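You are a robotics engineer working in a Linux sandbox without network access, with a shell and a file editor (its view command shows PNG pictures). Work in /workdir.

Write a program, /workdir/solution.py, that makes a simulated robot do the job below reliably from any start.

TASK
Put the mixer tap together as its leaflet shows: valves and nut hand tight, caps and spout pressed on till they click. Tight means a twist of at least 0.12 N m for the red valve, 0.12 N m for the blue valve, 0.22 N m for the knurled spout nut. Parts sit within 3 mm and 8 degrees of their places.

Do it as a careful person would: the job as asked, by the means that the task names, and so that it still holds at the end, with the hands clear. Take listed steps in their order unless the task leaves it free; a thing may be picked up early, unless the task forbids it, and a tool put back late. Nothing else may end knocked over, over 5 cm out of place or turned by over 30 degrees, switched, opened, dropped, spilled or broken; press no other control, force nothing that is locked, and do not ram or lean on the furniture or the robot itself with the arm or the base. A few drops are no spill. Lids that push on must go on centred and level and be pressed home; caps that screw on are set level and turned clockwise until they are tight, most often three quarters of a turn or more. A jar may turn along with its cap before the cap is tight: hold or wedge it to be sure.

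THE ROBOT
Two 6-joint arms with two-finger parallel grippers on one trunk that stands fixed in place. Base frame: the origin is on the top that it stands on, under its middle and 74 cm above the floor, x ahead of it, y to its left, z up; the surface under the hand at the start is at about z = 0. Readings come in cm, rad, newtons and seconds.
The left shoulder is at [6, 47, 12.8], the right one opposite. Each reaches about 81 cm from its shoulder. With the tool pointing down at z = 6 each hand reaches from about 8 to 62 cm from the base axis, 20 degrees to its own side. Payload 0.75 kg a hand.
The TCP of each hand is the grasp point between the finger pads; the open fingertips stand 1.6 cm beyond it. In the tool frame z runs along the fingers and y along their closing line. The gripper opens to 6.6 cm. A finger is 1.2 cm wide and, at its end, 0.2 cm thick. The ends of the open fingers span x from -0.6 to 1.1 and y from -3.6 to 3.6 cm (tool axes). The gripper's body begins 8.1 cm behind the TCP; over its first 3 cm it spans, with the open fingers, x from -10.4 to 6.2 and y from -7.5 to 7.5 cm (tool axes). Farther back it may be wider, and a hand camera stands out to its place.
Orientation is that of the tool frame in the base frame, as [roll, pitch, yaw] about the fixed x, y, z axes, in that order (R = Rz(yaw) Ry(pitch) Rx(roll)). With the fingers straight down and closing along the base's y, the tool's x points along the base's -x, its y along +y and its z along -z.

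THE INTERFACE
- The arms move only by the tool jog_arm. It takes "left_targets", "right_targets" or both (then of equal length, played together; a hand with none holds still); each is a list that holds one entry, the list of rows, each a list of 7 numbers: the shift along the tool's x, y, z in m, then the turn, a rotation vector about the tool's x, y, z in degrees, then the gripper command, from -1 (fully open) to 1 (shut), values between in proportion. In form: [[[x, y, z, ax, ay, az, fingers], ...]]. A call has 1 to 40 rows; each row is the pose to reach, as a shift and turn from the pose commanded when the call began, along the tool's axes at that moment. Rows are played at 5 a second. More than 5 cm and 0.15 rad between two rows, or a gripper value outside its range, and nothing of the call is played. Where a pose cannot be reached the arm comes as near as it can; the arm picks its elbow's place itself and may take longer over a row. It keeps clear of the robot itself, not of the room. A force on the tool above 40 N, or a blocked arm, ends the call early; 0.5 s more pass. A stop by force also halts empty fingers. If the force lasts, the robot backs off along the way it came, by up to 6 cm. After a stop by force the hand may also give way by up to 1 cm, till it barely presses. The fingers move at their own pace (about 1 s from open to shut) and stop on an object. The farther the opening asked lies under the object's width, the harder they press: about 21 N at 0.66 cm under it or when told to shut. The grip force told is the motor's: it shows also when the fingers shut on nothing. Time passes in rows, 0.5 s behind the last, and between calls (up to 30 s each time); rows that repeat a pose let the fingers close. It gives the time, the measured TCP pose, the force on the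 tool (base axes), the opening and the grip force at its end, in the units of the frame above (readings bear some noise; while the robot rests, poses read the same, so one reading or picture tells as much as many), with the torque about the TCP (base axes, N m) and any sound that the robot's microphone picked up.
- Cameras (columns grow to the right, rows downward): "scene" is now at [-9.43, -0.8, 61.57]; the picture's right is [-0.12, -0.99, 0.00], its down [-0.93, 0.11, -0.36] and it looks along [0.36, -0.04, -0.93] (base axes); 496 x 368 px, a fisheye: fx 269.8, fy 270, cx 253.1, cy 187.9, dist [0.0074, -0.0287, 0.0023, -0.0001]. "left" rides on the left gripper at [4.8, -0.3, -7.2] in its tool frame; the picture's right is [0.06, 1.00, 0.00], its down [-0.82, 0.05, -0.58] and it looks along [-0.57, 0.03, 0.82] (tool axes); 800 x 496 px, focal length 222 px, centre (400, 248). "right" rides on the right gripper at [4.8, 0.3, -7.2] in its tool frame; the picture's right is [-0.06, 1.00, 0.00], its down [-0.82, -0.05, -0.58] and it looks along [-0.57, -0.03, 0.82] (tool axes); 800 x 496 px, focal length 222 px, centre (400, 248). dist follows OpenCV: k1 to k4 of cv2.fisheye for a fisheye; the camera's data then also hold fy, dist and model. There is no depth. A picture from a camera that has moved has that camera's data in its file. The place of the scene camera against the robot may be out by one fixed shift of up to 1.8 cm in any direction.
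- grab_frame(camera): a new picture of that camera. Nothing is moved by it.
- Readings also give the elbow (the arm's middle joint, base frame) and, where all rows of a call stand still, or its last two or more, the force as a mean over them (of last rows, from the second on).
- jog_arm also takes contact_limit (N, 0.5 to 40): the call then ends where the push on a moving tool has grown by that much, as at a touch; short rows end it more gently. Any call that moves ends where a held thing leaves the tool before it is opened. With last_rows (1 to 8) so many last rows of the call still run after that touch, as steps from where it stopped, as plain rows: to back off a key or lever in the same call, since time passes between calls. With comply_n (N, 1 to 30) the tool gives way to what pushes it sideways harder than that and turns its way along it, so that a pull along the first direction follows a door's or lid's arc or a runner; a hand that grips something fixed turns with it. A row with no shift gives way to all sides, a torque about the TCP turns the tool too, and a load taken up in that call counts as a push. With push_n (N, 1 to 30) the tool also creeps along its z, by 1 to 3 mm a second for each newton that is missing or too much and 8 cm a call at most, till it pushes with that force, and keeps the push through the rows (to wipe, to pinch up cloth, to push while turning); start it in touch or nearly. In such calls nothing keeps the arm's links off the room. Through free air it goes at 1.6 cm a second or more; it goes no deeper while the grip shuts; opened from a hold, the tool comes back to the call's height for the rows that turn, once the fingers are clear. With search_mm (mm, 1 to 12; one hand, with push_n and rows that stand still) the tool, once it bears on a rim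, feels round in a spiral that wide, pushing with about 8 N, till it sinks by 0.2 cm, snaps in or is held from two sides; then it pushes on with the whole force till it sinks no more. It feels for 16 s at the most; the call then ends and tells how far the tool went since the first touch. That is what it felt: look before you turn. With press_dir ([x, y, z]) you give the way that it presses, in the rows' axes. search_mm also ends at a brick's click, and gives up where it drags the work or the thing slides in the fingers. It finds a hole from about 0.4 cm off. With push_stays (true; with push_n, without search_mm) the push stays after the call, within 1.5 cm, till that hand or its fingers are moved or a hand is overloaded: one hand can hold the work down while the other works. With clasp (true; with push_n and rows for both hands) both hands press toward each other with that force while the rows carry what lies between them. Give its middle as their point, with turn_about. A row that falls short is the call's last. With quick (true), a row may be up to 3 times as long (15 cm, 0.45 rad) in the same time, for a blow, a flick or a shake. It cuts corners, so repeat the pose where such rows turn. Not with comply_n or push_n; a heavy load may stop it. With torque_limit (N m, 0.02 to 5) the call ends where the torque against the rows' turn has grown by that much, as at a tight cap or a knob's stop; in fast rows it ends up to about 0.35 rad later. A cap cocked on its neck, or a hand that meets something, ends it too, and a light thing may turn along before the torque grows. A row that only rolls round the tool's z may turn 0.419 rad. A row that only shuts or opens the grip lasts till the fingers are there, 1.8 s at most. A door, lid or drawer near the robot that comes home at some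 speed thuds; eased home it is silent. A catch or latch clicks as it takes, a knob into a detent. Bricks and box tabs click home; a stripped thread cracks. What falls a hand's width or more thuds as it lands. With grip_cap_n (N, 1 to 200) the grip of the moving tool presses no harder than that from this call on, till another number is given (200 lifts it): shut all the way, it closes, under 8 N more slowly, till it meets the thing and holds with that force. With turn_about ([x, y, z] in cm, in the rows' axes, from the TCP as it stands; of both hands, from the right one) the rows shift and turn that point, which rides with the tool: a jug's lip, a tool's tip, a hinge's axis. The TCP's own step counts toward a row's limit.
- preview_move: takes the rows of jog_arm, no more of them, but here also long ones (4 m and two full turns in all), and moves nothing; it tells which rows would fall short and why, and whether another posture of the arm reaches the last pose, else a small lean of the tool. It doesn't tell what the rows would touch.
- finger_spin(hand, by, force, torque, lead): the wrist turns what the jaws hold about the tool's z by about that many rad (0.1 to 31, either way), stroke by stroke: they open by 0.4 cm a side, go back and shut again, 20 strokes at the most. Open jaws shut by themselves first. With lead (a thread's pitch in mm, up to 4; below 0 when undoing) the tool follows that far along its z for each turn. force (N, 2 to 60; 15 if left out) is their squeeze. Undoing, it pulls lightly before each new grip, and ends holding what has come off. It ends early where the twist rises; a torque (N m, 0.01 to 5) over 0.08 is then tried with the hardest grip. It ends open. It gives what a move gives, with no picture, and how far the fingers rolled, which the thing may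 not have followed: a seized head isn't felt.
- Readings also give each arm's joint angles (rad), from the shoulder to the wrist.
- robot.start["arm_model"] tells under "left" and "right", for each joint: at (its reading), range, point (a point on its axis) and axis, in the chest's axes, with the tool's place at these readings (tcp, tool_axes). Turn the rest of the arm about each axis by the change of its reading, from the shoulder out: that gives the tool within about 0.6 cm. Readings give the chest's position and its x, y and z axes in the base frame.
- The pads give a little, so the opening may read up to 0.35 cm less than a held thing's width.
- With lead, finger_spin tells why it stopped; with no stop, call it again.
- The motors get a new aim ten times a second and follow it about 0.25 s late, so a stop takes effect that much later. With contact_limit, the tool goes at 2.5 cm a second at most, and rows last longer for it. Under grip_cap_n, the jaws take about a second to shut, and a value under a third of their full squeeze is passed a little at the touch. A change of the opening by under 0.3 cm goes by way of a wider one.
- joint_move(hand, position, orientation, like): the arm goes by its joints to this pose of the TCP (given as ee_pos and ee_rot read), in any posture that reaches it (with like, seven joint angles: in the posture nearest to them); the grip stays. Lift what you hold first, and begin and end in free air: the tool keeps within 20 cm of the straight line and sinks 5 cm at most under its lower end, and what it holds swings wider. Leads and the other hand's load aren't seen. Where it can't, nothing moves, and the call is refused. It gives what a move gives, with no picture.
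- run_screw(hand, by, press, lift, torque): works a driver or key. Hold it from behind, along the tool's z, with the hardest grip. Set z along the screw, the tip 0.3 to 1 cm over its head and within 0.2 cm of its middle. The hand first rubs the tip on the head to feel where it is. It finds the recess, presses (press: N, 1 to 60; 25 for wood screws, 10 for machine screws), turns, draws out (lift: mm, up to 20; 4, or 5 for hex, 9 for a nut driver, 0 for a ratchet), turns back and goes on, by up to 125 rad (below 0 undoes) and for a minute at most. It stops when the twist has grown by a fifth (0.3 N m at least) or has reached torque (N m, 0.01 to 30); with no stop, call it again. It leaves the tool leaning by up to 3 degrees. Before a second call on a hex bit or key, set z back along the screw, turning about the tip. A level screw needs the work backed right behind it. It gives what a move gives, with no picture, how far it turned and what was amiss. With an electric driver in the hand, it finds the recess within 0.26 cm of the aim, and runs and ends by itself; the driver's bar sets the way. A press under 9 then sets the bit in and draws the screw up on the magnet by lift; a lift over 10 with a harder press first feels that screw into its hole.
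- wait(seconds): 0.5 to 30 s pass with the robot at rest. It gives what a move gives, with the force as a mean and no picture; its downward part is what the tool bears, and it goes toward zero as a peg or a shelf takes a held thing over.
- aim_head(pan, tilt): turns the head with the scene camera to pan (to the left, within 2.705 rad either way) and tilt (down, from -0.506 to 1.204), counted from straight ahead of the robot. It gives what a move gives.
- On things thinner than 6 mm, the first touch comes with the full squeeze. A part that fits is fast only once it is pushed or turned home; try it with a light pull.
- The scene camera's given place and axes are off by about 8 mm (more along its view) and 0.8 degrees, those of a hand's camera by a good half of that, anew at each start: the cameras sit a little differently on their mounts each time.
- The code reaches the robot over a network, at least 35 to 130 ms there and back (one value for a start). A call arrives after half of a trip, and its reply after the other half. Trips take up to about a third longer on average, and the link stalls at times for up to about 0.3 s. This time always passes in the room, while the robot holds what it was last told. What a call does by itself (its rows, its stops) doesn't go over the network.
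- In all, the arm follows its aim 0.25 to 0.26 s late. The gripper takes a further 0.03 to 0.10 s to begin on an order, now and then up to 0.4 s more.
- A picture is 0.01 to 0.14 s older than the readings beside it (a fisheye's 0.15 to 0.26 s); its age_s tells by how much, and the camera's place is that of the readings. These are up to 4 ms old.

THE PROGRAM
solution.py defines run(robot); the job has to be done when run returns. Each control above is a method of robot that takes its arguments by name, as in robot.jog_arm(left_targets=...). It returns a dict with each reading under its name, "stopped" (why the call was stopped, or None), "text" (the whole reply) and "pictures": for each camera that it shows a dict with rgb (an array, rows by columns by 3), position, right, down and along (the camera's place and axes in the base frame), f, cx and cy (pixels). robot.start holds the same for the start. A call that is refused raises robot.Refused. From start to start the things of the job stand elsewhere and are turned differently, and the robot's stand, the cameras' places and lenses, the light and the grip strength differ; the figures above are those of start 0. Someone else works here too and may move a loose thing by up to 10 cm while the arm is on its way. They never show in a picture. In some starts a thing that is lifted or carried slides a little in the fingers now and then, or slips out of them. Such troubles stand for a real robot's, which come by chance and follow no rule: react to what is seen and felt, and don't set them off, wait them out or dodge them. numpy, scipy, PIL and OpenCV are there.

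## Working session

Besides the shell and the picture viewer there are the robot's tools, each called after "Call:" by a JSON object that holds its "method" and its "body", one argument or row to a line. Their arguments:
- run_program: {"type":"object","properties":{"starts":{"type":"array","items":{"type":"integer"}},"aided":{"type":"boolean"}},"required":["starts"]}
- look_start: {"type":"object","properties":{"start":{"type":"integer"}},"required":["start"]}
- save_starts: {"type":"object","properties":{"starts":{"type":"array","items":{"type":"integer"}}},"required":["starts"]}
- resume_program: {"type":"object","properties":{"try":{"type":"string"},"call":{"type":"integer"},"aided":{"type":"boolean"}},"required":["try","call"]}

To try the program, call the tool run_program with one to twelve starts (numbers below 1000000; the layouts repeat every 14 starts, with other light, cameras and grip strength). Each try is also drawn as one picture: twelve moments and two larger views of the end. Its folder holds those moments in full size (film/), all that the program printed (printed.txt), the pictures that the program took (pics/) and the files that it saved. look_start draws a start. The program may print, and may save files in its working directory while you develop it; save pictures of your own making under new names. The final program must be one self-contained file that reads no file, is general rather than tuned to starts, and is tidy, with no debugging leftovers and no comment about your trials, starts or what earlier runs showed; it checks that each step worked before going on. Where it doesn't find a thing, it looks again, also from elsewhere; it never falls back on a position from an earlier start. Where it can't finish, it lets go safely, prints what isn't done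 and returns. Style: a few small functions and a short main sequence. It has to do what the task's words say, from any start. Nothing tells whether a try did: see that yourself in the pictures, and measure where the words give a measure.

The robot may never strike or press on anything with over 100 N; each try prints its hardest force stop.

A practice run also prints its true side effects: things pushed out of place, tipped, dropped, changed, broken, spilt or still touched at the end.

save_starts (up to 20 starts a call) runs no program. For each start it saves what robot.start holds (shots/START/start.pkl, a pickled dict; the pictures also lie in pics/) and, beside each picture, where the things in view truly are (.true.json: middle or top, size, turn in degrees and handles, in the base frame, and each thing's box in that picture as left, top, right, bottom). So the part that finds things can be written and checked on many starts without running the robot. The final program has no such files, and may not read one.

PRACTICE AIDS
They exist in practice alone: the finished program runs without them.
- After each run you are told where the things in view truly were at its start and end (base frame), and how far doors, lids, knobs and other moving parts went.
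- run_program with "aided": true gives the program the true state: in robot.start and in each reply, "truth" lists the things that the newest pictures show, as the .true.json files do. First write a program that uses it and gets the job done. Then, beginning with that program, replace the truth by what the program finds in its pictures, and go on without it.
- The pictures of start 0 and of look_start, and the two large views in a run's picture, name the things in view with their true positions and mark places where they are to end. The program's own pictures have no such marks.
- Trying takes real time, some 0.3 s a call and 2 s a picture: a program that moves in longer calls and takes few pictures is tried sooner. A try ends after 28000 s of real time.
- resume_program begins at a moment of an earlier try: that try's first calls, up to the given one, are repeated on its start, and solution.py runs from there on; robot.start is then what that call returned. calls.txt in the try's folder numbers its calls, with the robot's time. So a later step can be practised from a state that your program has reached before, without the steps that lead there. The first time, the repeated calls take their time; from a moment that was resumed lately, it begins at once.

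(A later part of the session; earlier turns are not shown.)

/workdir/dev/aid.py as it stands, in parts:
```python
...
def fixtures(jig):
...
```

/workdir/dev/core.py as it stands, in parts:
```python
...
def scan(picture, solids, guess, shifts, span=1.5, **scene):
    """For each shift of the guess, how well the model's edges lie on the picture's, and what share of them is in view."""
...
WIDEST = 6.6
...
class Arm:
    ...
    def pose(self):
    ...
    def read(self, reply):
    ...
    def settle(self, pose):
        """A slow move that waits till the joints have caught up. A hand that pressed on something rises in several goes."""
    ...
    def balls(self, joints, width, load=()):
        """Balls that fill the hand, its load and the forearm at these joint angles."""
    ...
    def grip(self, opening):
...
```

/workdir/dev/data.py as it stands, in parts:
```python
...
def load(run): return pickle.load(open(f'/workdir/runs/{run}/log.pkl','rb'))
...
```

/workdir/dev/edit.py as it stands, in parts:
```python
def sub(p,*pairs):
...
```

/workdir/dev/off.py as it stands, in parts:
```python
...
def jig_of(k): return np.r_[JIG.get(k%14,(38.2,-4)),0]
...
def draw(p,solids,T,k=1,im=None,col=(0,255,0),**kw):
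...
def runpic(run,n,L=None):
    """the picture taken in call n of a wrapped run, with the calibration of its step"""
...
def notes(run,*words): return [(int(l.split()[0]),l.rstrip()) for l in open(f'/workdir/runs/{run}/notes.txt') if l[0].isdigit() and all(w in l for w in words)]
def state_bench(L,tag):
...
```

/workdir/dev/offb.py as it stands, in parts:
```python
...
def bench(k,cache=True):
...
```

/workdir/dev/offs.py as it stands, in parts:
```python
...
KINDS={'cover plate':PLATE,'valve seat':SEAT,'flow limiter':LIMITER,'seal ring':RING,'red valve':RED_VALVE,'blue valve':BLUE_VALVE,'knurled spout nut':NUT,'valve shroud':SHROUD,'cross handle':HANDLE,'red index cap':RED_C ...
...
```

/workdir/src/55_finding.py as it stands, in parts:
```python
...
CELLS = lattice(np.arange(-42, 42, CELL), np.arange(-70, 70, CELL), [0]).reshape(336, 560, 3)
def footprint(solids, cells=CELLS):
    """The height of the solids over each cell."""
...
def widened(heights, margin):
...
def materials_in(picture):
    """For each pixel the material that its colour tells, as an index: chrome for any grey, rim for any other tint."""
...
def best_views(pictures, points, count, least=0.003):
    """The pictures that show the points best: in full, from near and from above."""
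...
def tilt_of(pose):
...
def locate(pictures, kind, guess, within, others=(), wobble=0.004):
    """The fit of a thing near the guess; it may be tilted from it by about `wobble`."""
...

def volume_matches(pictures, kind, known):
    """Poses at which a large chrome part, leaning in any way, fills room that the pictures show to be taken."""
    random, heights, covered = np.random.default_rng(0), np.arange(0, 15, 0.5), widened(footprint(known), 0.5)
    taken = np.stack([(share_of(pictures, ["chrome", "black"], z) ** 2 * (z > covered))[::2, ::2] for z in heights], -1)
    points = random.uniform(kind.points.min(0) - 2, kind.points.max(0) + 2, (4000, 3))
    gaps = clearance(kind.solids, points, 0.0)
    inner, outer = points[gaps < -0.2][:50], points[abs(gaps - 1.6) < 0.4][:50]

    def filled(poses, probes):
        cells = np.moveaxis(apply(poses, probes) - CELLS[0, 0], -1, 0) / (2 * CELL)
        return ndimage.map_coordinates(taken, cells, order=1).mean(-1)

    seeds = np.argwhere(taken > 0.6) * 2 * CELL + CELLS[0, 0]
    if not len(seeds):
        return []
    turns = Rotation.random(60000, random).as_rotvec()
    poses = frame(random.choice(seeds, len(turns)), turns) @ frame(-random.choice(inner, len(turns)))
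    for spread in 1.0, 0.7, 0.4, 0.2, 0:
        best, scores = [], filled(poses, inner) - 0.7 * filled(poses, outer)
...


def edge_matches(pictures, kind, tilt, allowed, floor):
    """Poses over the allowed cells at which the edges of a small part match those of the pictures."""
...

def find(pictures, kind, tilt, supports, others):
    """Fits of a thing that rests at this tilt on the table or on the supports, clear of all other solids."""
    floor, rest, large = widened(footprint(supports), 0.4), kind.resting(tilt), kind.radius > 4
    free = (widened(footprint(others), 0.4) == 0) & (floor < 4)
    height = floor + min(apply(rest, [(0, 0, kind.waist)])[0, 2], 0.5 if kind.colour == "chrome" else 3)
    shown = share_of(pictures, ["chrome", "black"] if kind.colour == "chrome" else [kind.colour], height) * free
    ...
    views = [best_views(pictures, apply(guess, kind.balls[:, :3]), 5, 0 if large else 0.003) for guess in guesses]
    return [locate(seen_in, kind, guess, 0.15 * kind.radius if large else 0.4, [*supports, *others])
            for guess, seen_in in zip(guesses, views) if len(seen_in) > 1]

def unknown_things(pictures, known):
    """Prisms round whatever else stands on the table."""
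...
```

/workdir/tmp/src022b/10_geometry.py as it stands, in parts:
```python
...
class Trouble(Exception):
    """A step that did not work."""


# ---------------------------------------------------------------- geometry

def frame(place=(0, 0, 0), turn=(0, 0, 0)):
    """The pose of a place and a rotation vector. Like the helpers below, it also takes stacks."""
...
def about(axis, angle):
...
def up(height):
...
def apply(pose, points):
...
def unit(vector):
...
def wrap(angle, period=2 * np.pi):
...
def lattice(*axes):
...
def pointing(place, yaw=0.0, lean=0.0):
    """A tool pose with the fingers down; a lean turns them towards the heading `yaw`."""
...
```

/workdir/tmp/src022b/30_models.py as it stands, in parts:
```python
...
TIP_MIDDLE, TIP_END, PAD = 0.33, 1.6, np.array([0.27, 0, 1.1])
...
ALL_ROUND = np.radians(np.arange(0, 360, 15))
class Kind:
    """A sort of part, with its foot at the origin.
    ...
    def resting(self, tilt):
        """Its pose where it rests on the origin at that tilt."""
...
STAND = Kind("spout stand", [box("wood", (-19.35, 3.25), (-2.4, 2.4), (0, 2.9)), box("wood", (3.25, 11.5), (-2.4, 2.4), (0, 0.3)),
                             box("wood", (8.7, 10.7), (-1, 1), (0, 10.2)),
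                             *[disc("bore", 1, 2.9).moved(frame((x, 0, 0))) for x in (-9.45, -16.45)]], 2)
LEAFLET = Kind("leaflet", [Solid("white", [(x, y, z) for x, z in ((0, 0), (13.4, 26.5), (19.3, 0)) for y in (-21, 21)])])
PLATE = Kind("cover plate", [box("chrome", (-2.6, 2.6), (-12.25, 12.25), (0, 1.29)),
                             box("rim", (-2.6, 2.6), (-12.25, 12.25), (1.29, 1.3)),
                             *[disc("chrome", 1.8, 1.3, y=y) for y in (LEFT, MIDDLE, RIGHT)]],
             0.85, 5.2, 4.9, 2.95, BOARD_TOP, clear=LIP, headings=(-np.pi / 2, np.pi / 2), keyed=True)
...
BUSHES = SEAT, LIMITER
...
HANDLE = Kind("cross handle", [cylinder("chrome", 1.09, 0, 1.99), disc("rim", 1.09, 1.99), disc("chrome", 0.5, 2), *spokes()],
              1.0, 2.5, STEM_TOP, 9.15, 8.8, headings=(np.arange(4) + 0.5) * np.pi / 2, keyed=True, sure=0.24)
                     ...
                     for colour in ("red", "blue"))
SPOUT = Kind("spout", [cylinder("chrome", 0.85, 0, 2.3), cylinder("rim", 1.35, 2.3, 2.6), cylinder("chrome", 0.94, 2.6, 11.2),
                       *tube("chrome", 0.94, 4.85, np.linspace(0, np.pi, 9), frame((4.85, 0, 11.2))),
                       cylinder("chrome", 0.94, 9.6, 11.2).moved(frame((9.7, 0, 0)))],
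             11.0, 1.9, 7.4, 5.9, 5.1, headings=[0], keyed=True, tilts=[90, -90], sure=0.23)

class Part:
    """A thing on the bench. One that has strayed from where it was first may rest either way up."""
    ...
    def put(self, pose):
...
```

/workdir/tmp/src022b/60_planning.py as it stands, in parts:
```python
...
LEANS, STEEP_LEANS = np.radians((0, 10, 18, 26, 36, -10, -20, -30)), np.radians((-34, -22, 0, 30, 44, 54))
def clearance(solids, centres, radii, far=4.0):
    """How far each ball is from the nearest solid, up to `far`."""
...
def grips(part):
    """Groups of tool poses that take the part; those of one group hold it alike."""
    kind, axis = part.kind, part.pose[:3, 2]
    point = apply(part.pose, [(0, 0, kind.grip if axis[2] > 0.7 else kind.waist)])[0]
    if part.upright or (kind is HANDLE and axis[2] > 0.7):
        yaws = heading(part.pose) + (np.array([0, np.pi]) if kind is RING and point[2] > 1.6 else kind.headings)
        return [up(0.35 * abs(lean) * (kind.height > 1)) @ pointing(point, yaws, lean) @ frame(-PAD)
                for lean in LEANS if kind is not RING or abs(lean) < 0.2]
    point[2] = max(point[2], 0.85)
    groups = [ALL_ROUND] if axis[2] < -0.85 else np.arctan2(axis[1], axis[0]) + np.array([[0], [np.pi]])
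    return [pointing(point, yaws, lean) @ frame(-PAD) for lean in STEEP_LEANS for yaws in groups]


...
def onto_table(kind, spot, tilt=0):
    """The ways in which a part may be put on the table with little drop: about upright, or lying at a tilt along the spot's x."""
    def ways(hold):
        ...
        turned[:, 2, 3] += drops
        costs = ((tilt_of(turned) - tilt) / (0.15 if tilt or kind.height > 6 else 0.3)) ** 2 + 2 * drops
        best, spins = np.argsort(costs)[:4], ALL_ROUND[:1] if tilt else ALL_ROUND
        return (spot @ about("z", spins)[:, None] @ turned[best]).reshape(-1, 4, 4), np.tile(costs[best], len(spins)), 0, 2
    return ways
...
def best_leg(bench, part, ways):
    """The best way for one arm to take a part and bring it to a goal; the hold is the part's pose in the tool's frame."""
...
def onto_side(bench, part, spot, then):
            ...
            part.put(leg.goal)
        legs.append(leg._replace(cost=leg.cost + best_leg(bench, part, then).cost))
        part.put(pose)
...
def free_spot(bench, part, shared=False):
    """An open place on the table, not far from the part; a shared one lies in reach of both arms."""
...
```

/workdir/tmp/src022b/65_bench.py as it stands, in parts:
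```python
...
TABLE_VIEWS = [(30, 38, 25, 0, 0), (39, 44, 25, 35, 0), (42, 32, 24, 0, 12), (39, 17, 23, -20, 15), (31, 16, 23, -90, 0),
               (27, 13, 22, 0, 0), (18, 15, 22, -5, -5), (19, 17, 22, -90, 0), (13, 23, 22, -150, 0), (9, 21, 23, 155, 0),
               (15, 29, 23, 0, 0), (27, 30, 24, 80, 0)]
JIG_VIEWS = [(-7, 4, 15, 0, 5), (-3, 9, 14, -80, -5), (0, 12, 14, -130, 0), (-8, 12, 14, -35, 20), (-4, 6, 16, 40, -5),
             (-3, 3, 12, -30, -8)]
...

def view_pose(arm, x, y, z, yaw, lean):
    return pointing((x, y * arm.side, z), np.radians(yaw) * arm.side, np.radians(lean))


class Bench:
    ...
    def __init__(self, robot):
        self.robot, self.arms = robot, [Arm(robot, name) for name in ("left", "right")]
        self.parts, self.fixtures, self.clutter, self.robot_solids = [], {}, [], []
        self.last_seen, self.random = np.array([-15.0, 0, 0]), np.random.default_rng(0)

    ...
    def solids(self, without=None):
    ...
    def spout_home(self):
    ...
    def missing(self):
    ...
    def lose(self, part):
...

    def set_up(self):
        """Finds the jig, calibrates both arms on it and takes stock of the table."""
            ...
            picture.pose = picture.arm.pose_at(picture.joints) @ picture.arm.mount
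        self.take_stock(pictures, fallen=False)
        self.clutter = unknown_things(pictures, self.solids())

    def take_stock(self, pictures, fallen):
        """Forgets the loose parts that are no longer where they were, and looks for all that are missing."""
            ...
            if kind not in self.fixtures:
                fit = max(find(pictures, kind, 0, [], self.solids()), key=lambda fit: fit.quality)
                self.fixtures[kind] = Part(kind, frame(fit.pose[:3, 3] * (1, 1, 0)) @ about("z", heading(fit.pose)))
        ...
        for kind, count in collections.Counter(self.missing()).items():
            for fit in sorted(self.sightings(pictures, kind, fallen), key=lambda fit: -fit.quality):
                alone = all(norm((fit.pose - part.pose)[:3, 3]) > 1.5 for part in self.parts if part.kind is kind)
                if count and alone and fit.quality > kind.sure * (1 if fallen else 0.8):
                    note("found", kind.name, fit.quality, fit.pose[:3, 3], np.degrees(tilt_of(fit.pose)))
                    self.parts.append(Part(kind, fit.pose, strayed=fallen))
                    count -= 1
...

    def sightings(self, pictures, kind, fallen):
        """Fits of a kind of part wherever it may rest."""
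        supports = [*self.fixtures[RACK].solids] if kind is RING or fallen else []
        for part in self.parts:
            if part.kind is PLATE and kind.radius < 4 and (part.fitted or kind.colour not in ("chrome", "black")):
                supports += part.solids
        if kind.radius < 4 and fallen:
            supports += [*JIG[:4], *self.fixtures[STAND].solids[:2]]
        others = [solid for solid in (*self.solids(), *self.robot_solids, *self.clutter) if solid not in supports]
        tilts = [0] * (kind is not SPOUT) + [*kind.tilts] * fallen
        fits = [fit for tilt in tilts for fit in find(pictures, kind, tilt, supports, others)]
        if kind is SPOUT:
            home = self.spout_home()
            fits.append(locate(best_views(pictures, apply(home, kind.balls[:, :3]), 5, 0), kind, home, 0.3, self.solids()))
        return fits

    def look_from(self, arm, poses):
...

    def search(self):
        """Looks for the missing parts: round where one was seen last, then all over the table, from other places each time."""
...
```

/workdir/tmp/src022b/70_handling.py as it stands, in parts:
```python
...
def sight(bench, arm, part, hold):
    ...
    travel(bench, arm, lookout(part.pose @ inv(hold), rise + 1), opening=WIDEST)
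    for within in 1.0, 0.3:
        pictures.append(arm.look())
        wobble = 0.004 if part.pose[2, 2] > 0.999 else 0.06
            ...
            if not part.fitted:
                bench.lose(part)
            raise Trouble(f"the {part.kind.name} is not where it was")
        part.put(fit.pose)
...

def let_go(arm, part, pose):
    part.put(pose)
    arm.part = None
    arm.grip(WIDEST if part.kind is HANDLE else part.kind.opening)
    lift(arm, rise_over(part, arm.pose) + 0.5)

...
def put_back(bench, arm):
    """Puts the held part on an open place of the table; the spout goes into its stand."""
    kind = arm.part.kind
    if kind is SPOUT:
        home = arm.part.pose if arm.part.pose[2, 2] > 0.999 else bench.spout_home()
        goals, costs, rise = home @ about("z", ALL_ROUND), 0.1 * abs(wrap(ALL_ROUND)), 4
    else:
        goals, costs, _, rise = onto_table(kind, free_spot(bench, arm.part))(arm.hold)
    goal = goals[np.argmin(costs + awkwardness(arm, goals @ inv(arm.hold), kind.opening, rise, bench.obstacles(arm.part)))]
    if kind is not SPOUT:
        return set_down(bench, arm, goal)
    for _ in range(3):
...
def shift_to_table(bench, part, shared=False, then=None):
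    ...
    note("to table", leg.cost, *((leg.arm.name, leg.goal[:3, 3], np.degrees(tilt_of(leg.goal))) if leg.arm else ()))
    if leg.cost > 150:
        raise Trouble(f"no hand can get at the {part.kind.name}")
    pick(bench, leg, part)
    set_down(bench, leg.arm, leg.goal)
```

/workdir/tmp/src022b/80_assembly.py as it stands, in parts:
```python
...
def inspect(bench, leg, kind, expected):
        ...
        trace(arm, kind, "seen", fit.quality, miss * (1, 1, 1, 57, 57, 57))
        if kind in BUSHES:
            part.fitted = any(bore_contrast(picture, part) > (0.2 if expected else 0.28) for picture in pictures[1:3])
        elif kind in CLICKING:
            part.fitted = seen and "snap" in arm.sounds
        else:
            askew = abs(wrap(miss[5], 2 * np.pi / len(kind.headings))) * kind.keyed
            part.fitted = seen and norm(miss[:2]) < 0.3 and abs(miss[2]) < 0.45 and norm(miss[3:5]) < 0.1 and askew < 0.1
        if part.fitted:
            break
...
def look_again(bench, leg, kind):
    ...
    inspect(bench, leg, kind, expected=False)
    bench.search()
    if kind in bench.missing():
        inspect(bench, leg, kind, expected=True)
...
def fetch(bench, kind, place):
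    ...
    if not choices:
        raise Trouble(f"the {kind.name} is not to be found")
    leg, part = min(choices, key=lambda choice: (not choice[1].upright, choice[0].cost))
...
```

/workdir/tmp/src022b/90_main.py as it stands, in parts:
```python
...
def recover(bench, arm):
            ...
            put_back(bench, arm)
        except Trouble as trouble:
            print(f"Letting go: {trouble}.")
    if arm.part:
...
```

```bash
cd /workdir/dev; export OMP_NUM_THREADS=1 OPENBLAS_NUM_THREADS=1; python - <<'E'
from edit import sub
s=open('/workdir/src/55_finding.py').read(); a=s.index('def volume_matches'); b=s.index('def edge_matches'); open('/workdir/src/55_finding.py','w').write(s[:a]+s[b:])
sub('src/55_finding.py',
('''def find(pictures, kind, tilt, supports, others):
    """Fits of a thing that rests at this tilt on the table or on the supports, clear of all other solids."""
    floor, rest, large = widened(footprint(supports), 0.4), kind.resting(tilt), kind.radius > 4
    free = (widened(footprint(others), 0.4) == 0) & (floor < 4)
''','''def find(pictures, kind, tilt, supports, others, area):
    """Fits of a thing that rests at about this tilt in the area, on the table or on the supports, clear of all other solids."""
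    floor, rest, large = widened(footprint(supports), 0.4), kind.resting(tilt), kind.radius > 4
    free = area & (widened(footprint(others), 0.4) == 0) & (floor < 4)
'''),
('''    return [locate(seen_in, kind, guess, 0.15 * kind.radius if large else 0.4, [*supports, *others])
''','''    wobble = 0.004 if tilt in (0, *kind.tilts) else 0.15
    return [locate(seen_in, kind, guess, 0.15 * kind.radius if large else 0.4, [*supports, *others], wobble)
'''))
sub('src/30_models.py',
('''SPOUT = Kind("spout", [''','''ARCH = frame((4.85, 0, 11.2))
SPOUT = Kind("spout", ['''),
('np.linspace(0, np.pi, 9), frame((4.85, 0, 11.2))),','np.linspace(0, np.pi, 9), ARCH),'),
('tilts=[90, -90], sure=0.23)','tilts=[90, -90], sure=0.26)'))
sub('src/60_planning.py',
('''    kind, axis = part.kind, part.pose[:3, 2]
    point = apply(part.pose, [(0, 0, kind.grip if axis[2] > 0.7 else kind.waist)])[0]
    if part.upright or (kind is HANDLE and axis[2] > 0.7):
''','''    kind, rise, groups = part.kind, part.pose[2, 2], []
    if part.upright or (kind in (HANDLE, PLATE) and rise > 0.7):
        point = apply(part.pose, [(0, 0, kind.grip)])[0]
'''),
('''    point[2] = max(point[2], 0.85)
    groups = [ALL_ROUND] if axis[2] < -0.85 else np.arctan2(axis[1], axis[0]) + np.array([[0], [np.pi]])
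    return [pointing(point, yaws, lean) @ frame(-PAD) for lean in STEEP_LEANS for yaws in groups]
''','''    girths = [part.pose @ up(kind.grip if rise > 0.7 else kind.waist)]
    if kind is SPOUT and abs(part.pose[2, 1]) > 0.8:
        girths.extend(part.pose @ ARCH @ about("y", np.radians((45, 90, 135))) @ frame((-ARCH[0, 3], 0, 0)))
    for girth in girths:
        point = np.maximum(girth[:3, 3], (-np.inf, -np.inf, 0.85))
        headings = [ALL_ROUND] if rise < -0.85 else np.arctan2(girth[1, 2], girth[0, 2]) + np.array([[0], [np.pi]])
        groups += [pointing(point, yaws, lean) @ frame(-PAD) for lean in STEEP_LEANS for yaws in headings]
    return groups
'''),
('''** 2 + 2 * drops
''','''** 2 + 2 * drops
        costs += 30 * (1 - turned[:, 2, 1] ** 2) * (kind is SPOUT)
'''),
('leg.cost + best_leg(bench, part, then).cost))','leg.cost + min(best_leg(bench, part, then).cost, 80)))'))
sub('src/65_bench.py',
('''JIG_VIEWS =''','''OUTER_VIEWS = [(44, 50, 26, 20, 10), (43, 58, 26, 0, 10), (36, 60, 26, 45, 5), (28, 67, 26, 70, 0), (33, 68, 26, 20, 0)]
JIG_VIEWS ='''),
('''

def view_pose(''','''AT_FIRST, FALLEN, LEANING = range(3)


def view_pose('''),
('''self.clutter, self.robot_solids = [], {}, [], []
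''','''self.clutter, self.robot_solids, self.mirages = [], {}, [], [], []
'''),
('''    def set_up(self):''','''    def doubt(self, part):
        """Forgets a loose part that is not there or cannot be got at, and does not believe in it there so soon again."""
        self.lose(part)
        self.mirages.append(part)

    def area(self, state):
        """The cells in which parts are looked for: those in reach, and at first only those near the jig."""
        spans = np.min([norm((CELLS - apply(arm.base, [arm.shoulder]))[..., :2], axis=2) for arm in self.arms], 0)
        return abs(CELLS[..., 1]) < 50 if state == AT_FIRST else spans < 68

    def set_up(self):'''),
('self.take_stock(pictures, fallen=False)','self.take_stock(pictures, AT_FIRST)'),
('def take_stock(self, pictures, fallen):','def take_stock(self, pictures, state):'),
('find(pictures, kind, 0, [], self.solids()), key','find(pictures, kind, 0, [], self.solids(), self.area(state)), key'),
('''            for fit in sorted(self.sightings(pictures, kind, fallen), key=lambda fit: -fit.quality):
                alone = all(norm((fit.pose - part.pose)[:3, 3]) > 1.5 for part in self.parts if part.kind is kind)
                if count and alone and fit.quality > kind.sure * (1 if fallen else 0.8):
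''','''            for fit in sorted(self.sightings(pictures, kind, state), key=lambda fit: -fit.quality):
                alone = all(norm((fit.pose - part.pose)[:3, 3]) > 1.5 for part in self.parts + self.mirages if part.kind is kind)
                if count and alone and fit.quality > kind.sure * (0.8 if state == AT_FIRST else 1):
'''),
('Part(kind, fit.pose, strayed=fallen)','Part(kind, fit.pose, strayed=state != AT_FIRST)'),
('''    def sightings(self, pictures, kind, fallen):
        """Fits of a kind of part wherever it may rest."""
''','''    def sightings(self, pictures, kind, state):
        """Fits of a kind of part wherever it may rest. The spout may also be in its stand, or have fallen over its post."""
        fallen, small = state != AT_FIRST, kind.radius < 4
'''),
('''            if part.kind is PLATE and kind.radius < 4 and''','''            if part.kind is PLATE and small and'''),
('''        if kind.radius < 4 and fallen:''','''        if small and fallen:'''),
('''        tilts = [0] * (kind is not SPOUT) + [*kind.tilts] * fallen
        fits = [fit for tilt in tilts for fit in find(pictures, kind, tilt, supports, others)]
        if kind is SPOUT:
            home = self.spout_home()
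            fits.append(locate(best_views(pictures, apply(home, kind.balls[:, :3]), 5, 0), kind, home, 0.3, self.solids()))
        return fits
''','''        tilts = [0] * (kind is not SPOUT) + [*kind.tilts] * fallen + [25, 55, 85, 125, 155] * (small and state == LEANING)
        fits = [fit for tilt in tilts for fit in find(pictures, kind, tilt, supports, others, self.area(state))]
        if kind is SPOUT:
            guesses = [(self.spout_home(), 0.3, 0.004)]
            for pitch, roll in lattice((1.5, 1.65, 1.8), (-0.25, 0, 0.25)) if fallen else ():
                on_post = self.fixtures[STAND].pose @ frame((9.7, 0, 11.15)) @ about("x", roll) @ about("y", pitch)
                guesses.append((on_post @ up(-8), 1.5, 0.1))
            fits += [locate(best_views(pictures, apply(guess, kind.balls[:, :3]), 5, 0), kind, guess, within, self.solids(), wobble)
                     for guess, within, wobble in guesses]
        middles = [solid.middle for solid in kind.solids]
        return [fit for fit in fits if clearance(self.fixtures[LEAFLET].solids, apply(fit.pose, middles), 0.0).min() > -0.5]
'''))
s=open('/workdir/src/65_bench.py').read(); a=s.index('    def search(self):')
s=s[:a]+'''    def look_round(self, place):
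        arm = min(self.arms, key=lambda arm: norm(apply(arm.base, [arm.shoulder]) - place))
        yaw = np.arctan2(*(place - apply(arm.base, [arm.shoulder])[0])[1::-1])
        views = [(7, 0, 0, 0, 10), (2, 8, 0, -50, 0), (-5, 5, 0, -20, 0), (-5, -5, 0, 20, 0), (2, -8, 0, 50, 0), (0, 0, 0, 0, -5)]
        return self.look_from(arm, [frame((*place[:2], 17)) @ about("z", yaw) @ view_pose(arm, *view) for view in views])

    def search(self, kind):
        """Looks for the missing parts: round where one was seen last, then all over the table, from other places each time.

        For the kind that is needed now, it goes on to look farther out and for one that leans on something.
        """
        for attempt in range(6):
            if not self.missing() or (attempt > 1 and kind not in self.missing()):
                return
            if attempt == 4:
                self.mirages.clear()
            shift = self.random.uniform(-2, 2, 3) * (1, 1, 0)
            if attempt % 2:
                views = TABLE_VIEWS + OUTER_VIEWS * (attempt > 1)
                pictures = [picture for arm in self.arms
                            for picture in self.look_from(arm, [frame(shift) @ arm.base @ view_pose(arm, *view) for view in views])]
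            else:
                pictures = self.look_round(self.last_seen + shift)
            if pictures:
                self.take_stock(pictures, FALLEN if attempt < 2 else LEANING)
            if attempt in (3, 5):
                self.clutter += unknown_things(pictures, self.solids() + self.clutter)
'''
open('/workdir/src/65_bench.py','w').write(s)
sub('src/70_handling.py',
('''    for within in 1.0, 0.3:
''','''    for within in (2.0, 1.0) if part.kind is SPOUT and part.strayed else (1.0, 0.3):
'''),
('''                bench.lose(part)
            raise Trouble(f"the {part.kind.name} is not where it was")''','''                bench.doubt(part)
            raise Trouble(f"the {part.kind.name} is not where it was")'''),
('''def let_go(arm, part, pose):
    part.put(pose)
    arm.part = None
    arm.grip(WIDEST if part.kind is HANDLE else part.kind.opening)
''','''def from_the_side(arm):
    """Whether the hand holds the spout with one finger inside its arch."""
    return arm.part.kind is SPOUT and abs(arm.hold[1, 1]) < 0.5


def let_go(arm, part, pose):
    part.put(pose)
    hooked, arm.part = from_the_side(arm) and part.upright, None
    arm.grip(WIDEST if part.kind is HANDLE else part.kind.opening)
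    if hooked:
        arm.settle(frame(-3.5 * unit(arm.pose[:3, 2] * (1, 1, 0))) @ arm.pose)
'''),
('''    """Puts the held part on an open place of the table; the spout goes into its stand."""
    kind = arm.part.kind
    if kind is SPOUT:
''','''    """Puts the held part on an open place of the table; a spout that is held from above goes into its stand."""
    kind = arm.part.kind
    standing = kind is SPOUT and arm.hold[2, 2] < -0.7 and not from_the_side(arm)
    if standing:
'''),
('''    else:
        goals, costs, _, rise = onto_table(kind, free_spot(bench, arm.part))(arm.hold)
''','''    else:
        spot = free_spot(bench, arm.part)
        ways = [onto_table(kind, spot @ about("z", yaw), np.pi / 2)(arm.hold) for yaw in ALL_ROUND] if kind is SPOUT else [onto_table(kind, spot)(arm.hold)]
        goals, costs, rise = np.vstack([way[0] for way in ways]), np.hstack([way[1] for way in ways]), 2
'''),
('''    if kind is not SPOUT:
        return set_down''','''    if not standing:
        return set_down'''),
('''    if leg.cost > 150:
        raise Trouble(f"no hand can get''','''    if leg.cost > 150:
        bench.doubt(part)
        raise Trouble(f"no hand can get'''))
sub('src/80_assembly.py',
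('''    bench.search()
    if kind in bench.missing():''','''    bench.search(kind)
    if kind in bench.missing():'''),
('''    bench.search()
    if kind is PLATE''','''    bench.search(kind)
    if kind is PLATE'''),
('raise Trouble(f"the {kind.name} is not to be found")','raise Lost(f"the {kind.name} is not to be found")'),
('''        if kind in BUSHES:
            part.fitted = any(''','''        askew = abs(wrap(miss[5], 2 * np.pi / len(kind.headings))) * kind.keyed
        if kind in BUSHES:
            part.fitted = any('''),
('''            part.fitted = seen and "snap" in arm.sounds
        else:
            askew = abs(wrap(miss[5], 2 * np.pi / len(kind.headings))) * kind.keyed
''','''            part.fitted = seen and "snap" in arm.sounds and askew < 0.12
        else:
'''))
sub('src/10_geometry.py',('''    """A step that did not work."""
''','''    """A step that did not work."""


class Lost(Trouble):
    """A part that no search has found."""
'''))
sub('src/90_main.py',('''        except Trouble as trouble:
            print(f"Trying again''','''        except Lost:
            raise
        except Trouble as trouble:
            print(f"Trying again'''))
E
cd ..; ./build.sh; cd dev; cat > offl.py <<'E'
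"""offline: leaning things"""
from offs import *
def pics_of(run,n0,n1,tag):
    L=load(run); b=state_bench(L,tag); b.mirages=[]; P=[runpic(run,d['n'],L) for d in L['pics'] if n0<=d['n']<=n1]
    for p in P: p.materials=materials_in(p)
    return L,b,P
def truth_of(P,run,name):
    J=jig_of(int(run.split('start')[1])); return {(tuple((np.array(t['centre'])-J).round(1).tolist()),t['tilt']) for p in P for t in p.truth if t['name']==name}
def mid(kind,T): return apply(T,[(kind.points.min(0)+kind.points.max(0))/2])[0]
if __name__=='__main__':
  for run,n0,n1,tag,name,state in [('022_start56',1030,1043,'spout+0','swan neck spout',1),('022_start56',1044,1094,'spout+0','swan neck spout',1),('022_start65',2600,2614,'spout+0','swan neck spout',1),('022_start65',2615,2665,'spout+0','swan neck spout',1),('022_start64',3064,3078,'spout+0','swan neck spout',1),
     ('022_start64',379,393,'valve+9','red valve',2),('022_start64',394,444,'valve+9','red valve',2),('022_start58',811,824,'ring-9','seal ring',2),('022_start58',825,876,'ring-9','seal ring',2)]:
    kind=KINDS[name]; L,b,P=pics_of(run,n0,n1,tag); b.parts=[p for p in b.parts if p.kind is not kind or p.fitted]; t0=time.time()
    F=sorted(b.sightings(P,kind,state),key=lambda f:-f.quality); print(run,len(P),truth_of(P,run,name),'%.0fs'%(time.time()-t0))
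    for f in F[:4]: print('   ',mid(kind,f.pose),'%.0f q%.2f n%d'%(np.degrees(tilt_of(f.pose)),f.quality,f.count))
E
python offl.py
```

```text
1686 dev/core.pyTraceback (most recent call last):
  File "/workdir/dev/offl.py", line 14, in <module>
    F=sorted(b.sightings(P,kind,state),key=lambda f:-f.quality); print(run,len(P),truth_of(P,run,name),'%.0fs'%(time.time()-t0))
             ~~~~~~~~~~~^^^^^^^^^^^^^^
  File "/workdir/dev/core.py", line 1198, in sightings
    tilts = [0] * (kind is not SPOUT) + [*kind.tilts] * fallen + [25, 55, 85, 125, 155] * (small and state == LEANING)
                                                                 ~~~~~~~~~~~~~~~~~~~~~~~^~~~~~~~~~~~~~~~~~~~~~~~~~~~~~
TypeError: can't multiply sequence by non-int of type 'numpy.bool'
```

```bash
cd /workdir/dev; export OMP_NUM_THREADS=1 OPENBLAS_NUM_THREADS=1; python - <<'E'
from edit import sub
sub('src/65_bench.py',('[25, 55, 85, 125, 155] * (small and state == LEANING)','([25, 55, 85, 125, 155] if small and state == LEANING else [])'))
E
cd ..; ./build.sh; cd dev; python offl.py
```

```text
1686 dev/core.py
Still running in the background as job /tmp/bash_jobs.1000/bf5dd7ceeb78 (pid 7091).
```

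```bash
cat /tmp/bash_jobs.1000/bf5dd7ceeb78/stdout; ps aux | grep offl | head -3
```

```text
1686 dev/core.py
agent     7228  0.0  0.0   4320  2644 ?        S    22:36   0:00 grep offl
```

```bash
kill -- -$(cat /tmp/bash_jobs.1000/bf5dd7ceeb78/pid); sleep 1; cd /workdir/dev; export OMP_NUM_THREADS=1 OPENBLAS_NUM_THREADS=1; timeout 330 python -u offl.py
```

```text
022_start56 6 {((15.7, -21.9, 6.6), 99)} 8s
    [  7.99 -56.24   1.35] 90 q0.24 n89
    [ 15.02 -20.93   6.65] 103 q0.24 n614
    [ 16.38 -21.41   6.54] 85 q0.23 n592
    [ 14.77 -22.41   6.41] 103 q0.20 n544
022_start56 24 {((15.7, -21.9, 6.6), 99)} 13s
    [ 14.57 -20.83   6.72] 103 q0.22 n526
    [ 13.99 -22.02   6.55] 104 q0.22 n479
    [ 15.09 -20.94   6.65] 94 q0.20 n546
    [27.32 62.57  1.32] 90 q0.20 n288
022_start65 6 {((14.9, -22.4, 6.7), 93)} 9s
    [ 14.92 -22.23   6.72] 94 q0.43 n677
    [ 14.97 -21.23   6.91] 93 q0.38 n768
    [ 14.9  -23.37   6.81] 94 q0.35 n655
    [ 14.78 -22.24   6.66] 88 q0.31 n709
022_start65 24 {((14.9, -22.4, 6.7), 93)} 12s
    [ 15.   -22.24   6.7 ] 93 q0.44 n567
    [ 15.   -23.17   6.78] 93 q0.38 n595
    [ 14.97 -21.03   6.8 ] 93 q0.36 n566
    [ 15.72 -22.18   6.65] 88 q0.31 n552
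022_start64 6 {((9.0, 2.3, 1.2), 92)} 11s
    [9.04 2.2  1.21] 90 q0.31 n526
    [9.43 1.95 1.25] 90 q0.28 n545
    [8.27 2.54 1.27] 90 q0.26 n443
    [7.76 4.4  1.28] 90 q0.24 n336
022_start64 6 {((-15.7, -20.8, 2.5), 56)} 45s
    [-15.71 -20.63   2.6 ] 55 q0.54 n348
    [-15.5  -20.69   2.08] 70 q0.39 n282
    [-15.93 -20.7    3.13] 36 q0.33 n348
    [-15.4  -20.7    1.22] 104 q0.29 n256
022_start64 23 {((-15.7, -20.8, 2.5), 56)} 54s
    [-15.73 -20.68   2.57] 55 q0.50 n307
    [-15.49 -20.8    1.98] 73 q0.37 n245
    [-15.48 -20.89   1.17] 104 q0.31 n216
    [-17.38 -20.52   3.36] 22 q0.25 n244
```

```bash
cd /workdir/dev; export OMP_NUM_THREADS=1 OPENBLAS_NUM_THREADS=1; ps aux | grep "off[a-z]*.py" | head; cat > offq.py <<'E'
from offl import *
import cProfile,pstats
L,b,P=pics_of('022_start58',811,824,'ring-9'); b.parts=[p for p in b.parts if p.kind is not RING or p.fitted]
def em(pictures,kind,tilt,allowed,floor):
    n=sum(allowed[i:i+16,j:j+16].any() for i in range(0,allowed.shape[0],16) for j in range(0,allowed.shape[1],16)); print(kind.name,tilt,'cells',allowed.sum(),'tiles',n); return []
C.edge_matches=em
for kind in RING,SHROUD,HANDLE,NUT,RED_VALVE: b.sightings(P,kind,1)
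L,b,P=pics_of('022_start58',825,876,'ring-9')
for kind in RING,SHROUD,HANDLE,NUT,RED_VALVE: b.sightings(P,kind,1)
# the hooked spout of 56 from more starts
L,b,P=pics_of('022_start56',1030,1043,'spout+0'); b.parts=[p for p in b.parts if p.kind is not SPOUT]; R=[]
for yaw,roll in lattice((-.4,-.2,0,.2,.4),(-.3,0,.3)):
    g=b.fixtures[STAND].pose@frame((9.7,0,11.15))@about('z',yaw)@about('x',roll)@about('y',1.65)@up(-8)
    f=locate(best_views(P,apply(g,SPOUT.balls[:,:3]),5,0),SPOUT,g,1.5,b.solids(),.1); R.append((f.quality,yaw,roll,mid(SPOUT,f.pose),f.pose[:3,1],f.pose[:3,2]))
for r in sorted(R,key=lambda r:-r[0])[:4]: print(*r)
E
timeout 400 python -u offq.py
```

```text
seal ring 0 cells 13994 tiles 137
valve shroud 0 cells 24999 tiles 244
valve shroud 91 cells 24999 tiles 244
valve shroud 180 cells 24999 tiles 244
cross handle 0 cells 24999 tiles 244
spout nut 0 cells 18794 tiles 145
spout nut 90 cells 16484 tiles 139
spout nut 180 cells 17955 tiles 146
red valve 0 cells 934 tiles 13
red valve 104 cells 753 tiles 11
seal ring 0 cells 39339 tiles 303
valve shroud 0 cells 53942 tiles 397
valve shroud 91 cells 53942 tiles 397
valve shroud 180 cells 53942 tiles 397
cross handle 0 cells 53942 tiles 397
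spout nut 0 cells 41172 tiles 255
spout nut 90 cells 41420 tiles 260
spout nut 180 cells 40898 tiles 256
red valve 0 cells 2029 tiles 21
red valve 104 cells 2149 tiles 22
0.27252071198326117 0.2 0.0 [ 16.16 -21.78   6.58] [-0.21  0.98 -0.04] [ 0.97  0.21 -0.08]
0.20389897687323957 0.4 0.0 [ 15.9  -20.79   6.4 ] [-0.33  0.94  0.  ] [ 0.94  0.33 -0.09]
0.19861141995529216 0.2 -0.3 [ 15.99 -23.17   6.8 ] [-0.24  0.91 -0.33] [ 0.97  0.23 -0.08]
0.19314669100406875 0.4 -0.3 [ 16.59 -22.18   6.69] [-0.33  0.89 -0.31] [ 0.94  0.33 -0.07]
```

```bash
cd /workdir/dev; export OMP_NUM_THREADS=1 OPENBLAS_NUM_THREADS=1; python - <<'E'
from edit import sub
sub('src/65_bench.py',
('''        """The cells in which parts are looked for: those in reach, and at first only those near the jig."""
        spans = np.min([norm((CELLS - apply(arm.base, [arm.shoulder]))[..., :2], axis=2) for arm in self.arms], 0)
        return abs(CELLS[..., 1]) < 50 if state == AT_FIRST else spans < 68
''','''        """The cells in which things are looked for: those about the jig first; for fallen parts, only those in reach."""
        spans = np.min([norm((CELLS - apply(arm.base, [arm.shoulder]))[..., :2], axis=2) for arm in self.arms], 0)
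        return ((abs(CELLS[..., 1]) < 50) | (state == ANYHOW)) & ((spans < 68) | (state == AT_FIRST))
'''),
('AT_FIRST, FALLEN, LEANING = range(3)','AT_FIRST, FALLEN, ANYHOW = range(3)'),
('FALLEN if attempt < 2 else LEANING','FALLEN if attempt < 2 else ANYHOW'),
('''        tilts = [0] * (kind is not SPOUT) + [*kind.tilts] * fallen + ([25, 55, 85, 125, 155] if small and state == LEANING else [])
        fits = [fit for tilt in tilts for fit in find(pictures, kind, tilt, supports, others, self.area(state))]
''','''        tilts, area = [0] * (kind is not SPOUT) + [*kind.tilts] * fallen, self.area(state)
        fits = [fit for tilt in tilts for fit in find(pictures, kind, tilt, supports, others, area)]
        if small and state == ANYHOW:
            beside = area & (widened(footprint(supports), 3) > 0)
            fits += [fit for tilt in (25, 55, 85, 125, 155) for fit in find(pictures, kind, tilt, supports, others, beside)]
'''),
('''            for pitch, roll in lattice((1.5, 1.65, 1.8), (-0.25, 0, 0.25)) if fallen else ():
                on_post = self.fixtures[STAND].pose @ frame((9.7, 0, 11.15)) @ about("x", roll) @ about("y", pitch)
''','''            for yaw, pitch in lattice(np.linspace(-0.3, 0.3, 7), (1.58, 1.72)) if fallen else ():
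                on_post = self.fixtures[STAND].pose @ frame((9.7, 0, 11.15)) @ about("z", yaw) @ about("y", pitch)
'''))
E
cd ..; ./build.sh; cd dev; timeout 560 python -u offl.py
```

```text
1689 dev/core.py
022_start56 6 {((15.7, -21.9, 6.6), 99)} 9s
    [ 15.76 -21.79   6.61] 100 q0.40 n549
    [ 15.86 -21.74   6.61] 99 q0.34 n547
    [ 15.6  -21.19   6.49] 100 q0.28 n551
    [ 16.54 -21.45   6.47] 90 q0.24 n558
022_start56 24 {((15.7, -21.9, 6.6), 99)} 12s
    [ 15.78 -21.78   6.52] 100 q0.40 n463
    [ 15.62 -21.7    6.48] 98 q0.31 n479
    [ 15.36 -21.33   6.64] 99 q0.27 n442
    [ 16.12 -21.61   6.53] 92 q0.24 n482
022_start65 6 {((14.9, -22.4, 6.7), 93)} 10s
    [ 14.9  -22.22   6.75] 94 q0.42 n727
    [ 15.04 -22.24   6.77] 93 q0.42 n676
    [ 14.58 -22.04   6.46] 97 q0.30 n714
    [ 14.69 -22.68   6.52] 96 q0.30 n693
022_start65 24 {((14.9, -22.4, 6.7), 93)} 9s
    [ 15.02 -22.24   6.71] 93 q0.43 n567
    [ 14.84 -22.26   6.66] 94 q0.40 n559
    [ 15.3  -21.95   6.71] 91 q0.33 n569
    [ 15.39 -22.24   6.56] 97 q0.26 n546
022_start64 6 {((9.0, 2.3, 1.2), 92)} 12s
    [9.04 2.2  1.21] 90 q0.31 n526
    [9.43 1.95 1.25] 90 q0.28 n545
    [8.27 2.54 1.27] 90 q0.26 n443
    [7.76 4.4  1.28] 90 q0.24 n336
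022_start64 6 {((-15.7, -20.8, 2.5), 56)} 34s
    [-15.71 -20.63   2.6 ] 55 q0.54 n348
    [-15.5  -20.69   2.08] 70 q0.39 n282
    [-15.93 -20.7    3.13] 36 q0.33 n348
    [-15.4  -20.7    1.22] 104 q0.29 n256
022_start64 23 {((-15.7, -20.8, 2.5), 56)} 34s
    [-15.73 -20.68   2.57] 55 q0.50 n307
    [-15.49 -20.8    1.98] 73 q0.37 n245
    [-15.48 -20.89   1.17] 104 q0.31 n216
    [-17.38 -20.53   3.36] 22 q0.26 n245
022_start58 7 {((0.1, 9.0, 6.3), 0), ((10.1, 24.8, 2.1), 90), ((0.0, -0.1, 6.3), 0)} 143s
    [10.07 25.    1.96] 91 q0.67 n142
    [10.1  25.08  1.98] 87 q0.67 n124
    [10.03 23.54  2.05] 90 q0.49 n90
    [10.05 23.74  2.03] 88 q0.45 n99
022_start58 24 {((0.1, 9.0, 6.3), 0), ((10.1, 24.8, 2.1), 90), ((0.0, -0.1, 6.3), 0)} 132s
    [10.1  24.75  2.11] 88 q0.67 n150
    [ 9.92 24.65  2.1 ] 84 q0.44 n140
    [ 9.73 24.76  1.86] 117 q0.40 n126
    [10.3  24.71  1.8 ] 131 q0.39 n134
```

```bash
cd /workdir; cd dev; export OMP_NUM_THREADS=1 OPENBLAS_NUM_THREADS=1; cat > offq.py <<'E'
from offl import *
ims=[]
for s in 54,55,58,62,63,64:
    run=f'022_start{s}'; L=load(run); J=jig_of(s); b=state_bench(L,'spout+0'); b.parts=[p for p in b.parts if p.kind is not SPOUT]
    d0=[n for n,l in notes(run,'spout+0: DROP')][0]; N=[(n,l) for n,l in notes(run,'spout+0: located') if n>d0][:4]
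    for (n1,l1),(n2,l2) in zip(N[::2],N[1::2]):
        P=[runpic(run,n,L) for n in (n1,n2)]; t=[t for t in P[1].truth if 'swan' in t['name']][0]; c=np.array(t['centre'])-J
        best=None
        for tilt in 90,-90:
            for a in np.radians(np.arange(0,360,6)):
                g=frame((*c[:2],0))@about('z',a)@SPOUT.resting(tilt); sc=sum(np.prod(scan(p,SPOUT.solids,g,lattice((-.3,0,.3),(-.3,0,.3),[0])),0).max() for p in P)
                if best is None or sc>best[0]: best=(sc,g)
        f=max((locate(P,SPOUT,frame(sh)@best[1],.3,b.solids(),.03) for sh in lattice((-.4,0,.4),(-.4,0,.4),[0])),key=lambda f:f.quality)
        print(s,n1,l1.split('located')[1],l2.split('located')[1],'| best q%.2f err'%f.quality,mid(SPOUT,f.pose)-c,'tilt',t['tilt'],flush=True)
        if len(ims)<6 and s in (55,62,64): ims.append(np.vstack([cv2.resize(draw(p,SPOUT.solids,f.pose,1)[::-1,::-1],None,fx=.62,fy=.62,interpolation=cv2.INTER_AREA) for p in P]))
cv2.imwrite('/workdir/tmp/q.png',np.vstack([np.hstack(ims[:3]),np.hstack(ims[3:6])])[:,:,::-1])
E
timeout 500 python -u offq.py
```

```text
54 1065  0.44 [1.03 -0.40 0.30]  0.44 [0.00 0.00 0.06] | best q0.45 err [-0.03 -0.03  0.21] tilt 90
54 1083  0.48 [-0.08 -0.05 -0.05]  0.50 [0.05 0.05 0.00] | best q0.49 err [ 0.08 -0.16 -0.05] tilt 92
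55 963  0.46 [0.60 0.03 0.28]  0.46 [-0.00 -0.01 -0.08] | best q0.46 err [-0.03  0.13 -0.07] tilt 92
55 983  0.38 [0.15 -0.38 -0.09]  0.30 [0.02 0.02 0.06] | best q0.27 err [-0.18 -0.17  0.06] tilt 92
58 4491  0.36 [-0.11 -0.07 -0.27]  0.36 [0.30 -0.05 -0.12] | best q0.37 err [-0.2   0.18 -0.01] tilt 92
58 4512  0.26 [0.96 0.18 -0.04]  0.27 [-0.29 -0.21 -0.18] | best q0.43 err [-0.13  0.05 -0.07] tilt 92
62 952  0.28 [0.70 -0.51 -0.03]  0.27 [-0.27 -0.54 -0.08] | best q0.40 err [-0.24 -0.01 -0.93] tilt 101
62 973  0.30 [-1.04 0.34 0.16]  0.42 [0.12 -0.69 -0.15] | best q0.43 err [-0.15  0.06  0.06] tilt 92
63 1158  0.45 [0.42 -0.23 0.17]  0.42 [-0.00 0.04 0.10] | best q0.43 err [-0.13 -0.02  0.07] tilt 92
63 1177  0.41 [0.31 -0.40 0.02]  0.38 [-0.01 0.09 0.12] | best q0.43 err [ 0.08 -0.17  0.  ] tilt 92
64 3184  0.28 [-1.01 -0.61 0.15]  0.34 [0.49 -0.05 -0.16] | best q0.38 err [-0.23 -0.27  0.04] tilt 92
64 3202  0.34 [0.08 0.23 -0.08]  0.36 [-0.04 -0.01 -0.04] | best q0.48 err [ 0.06  0.04 -0.03] tilt 92
```

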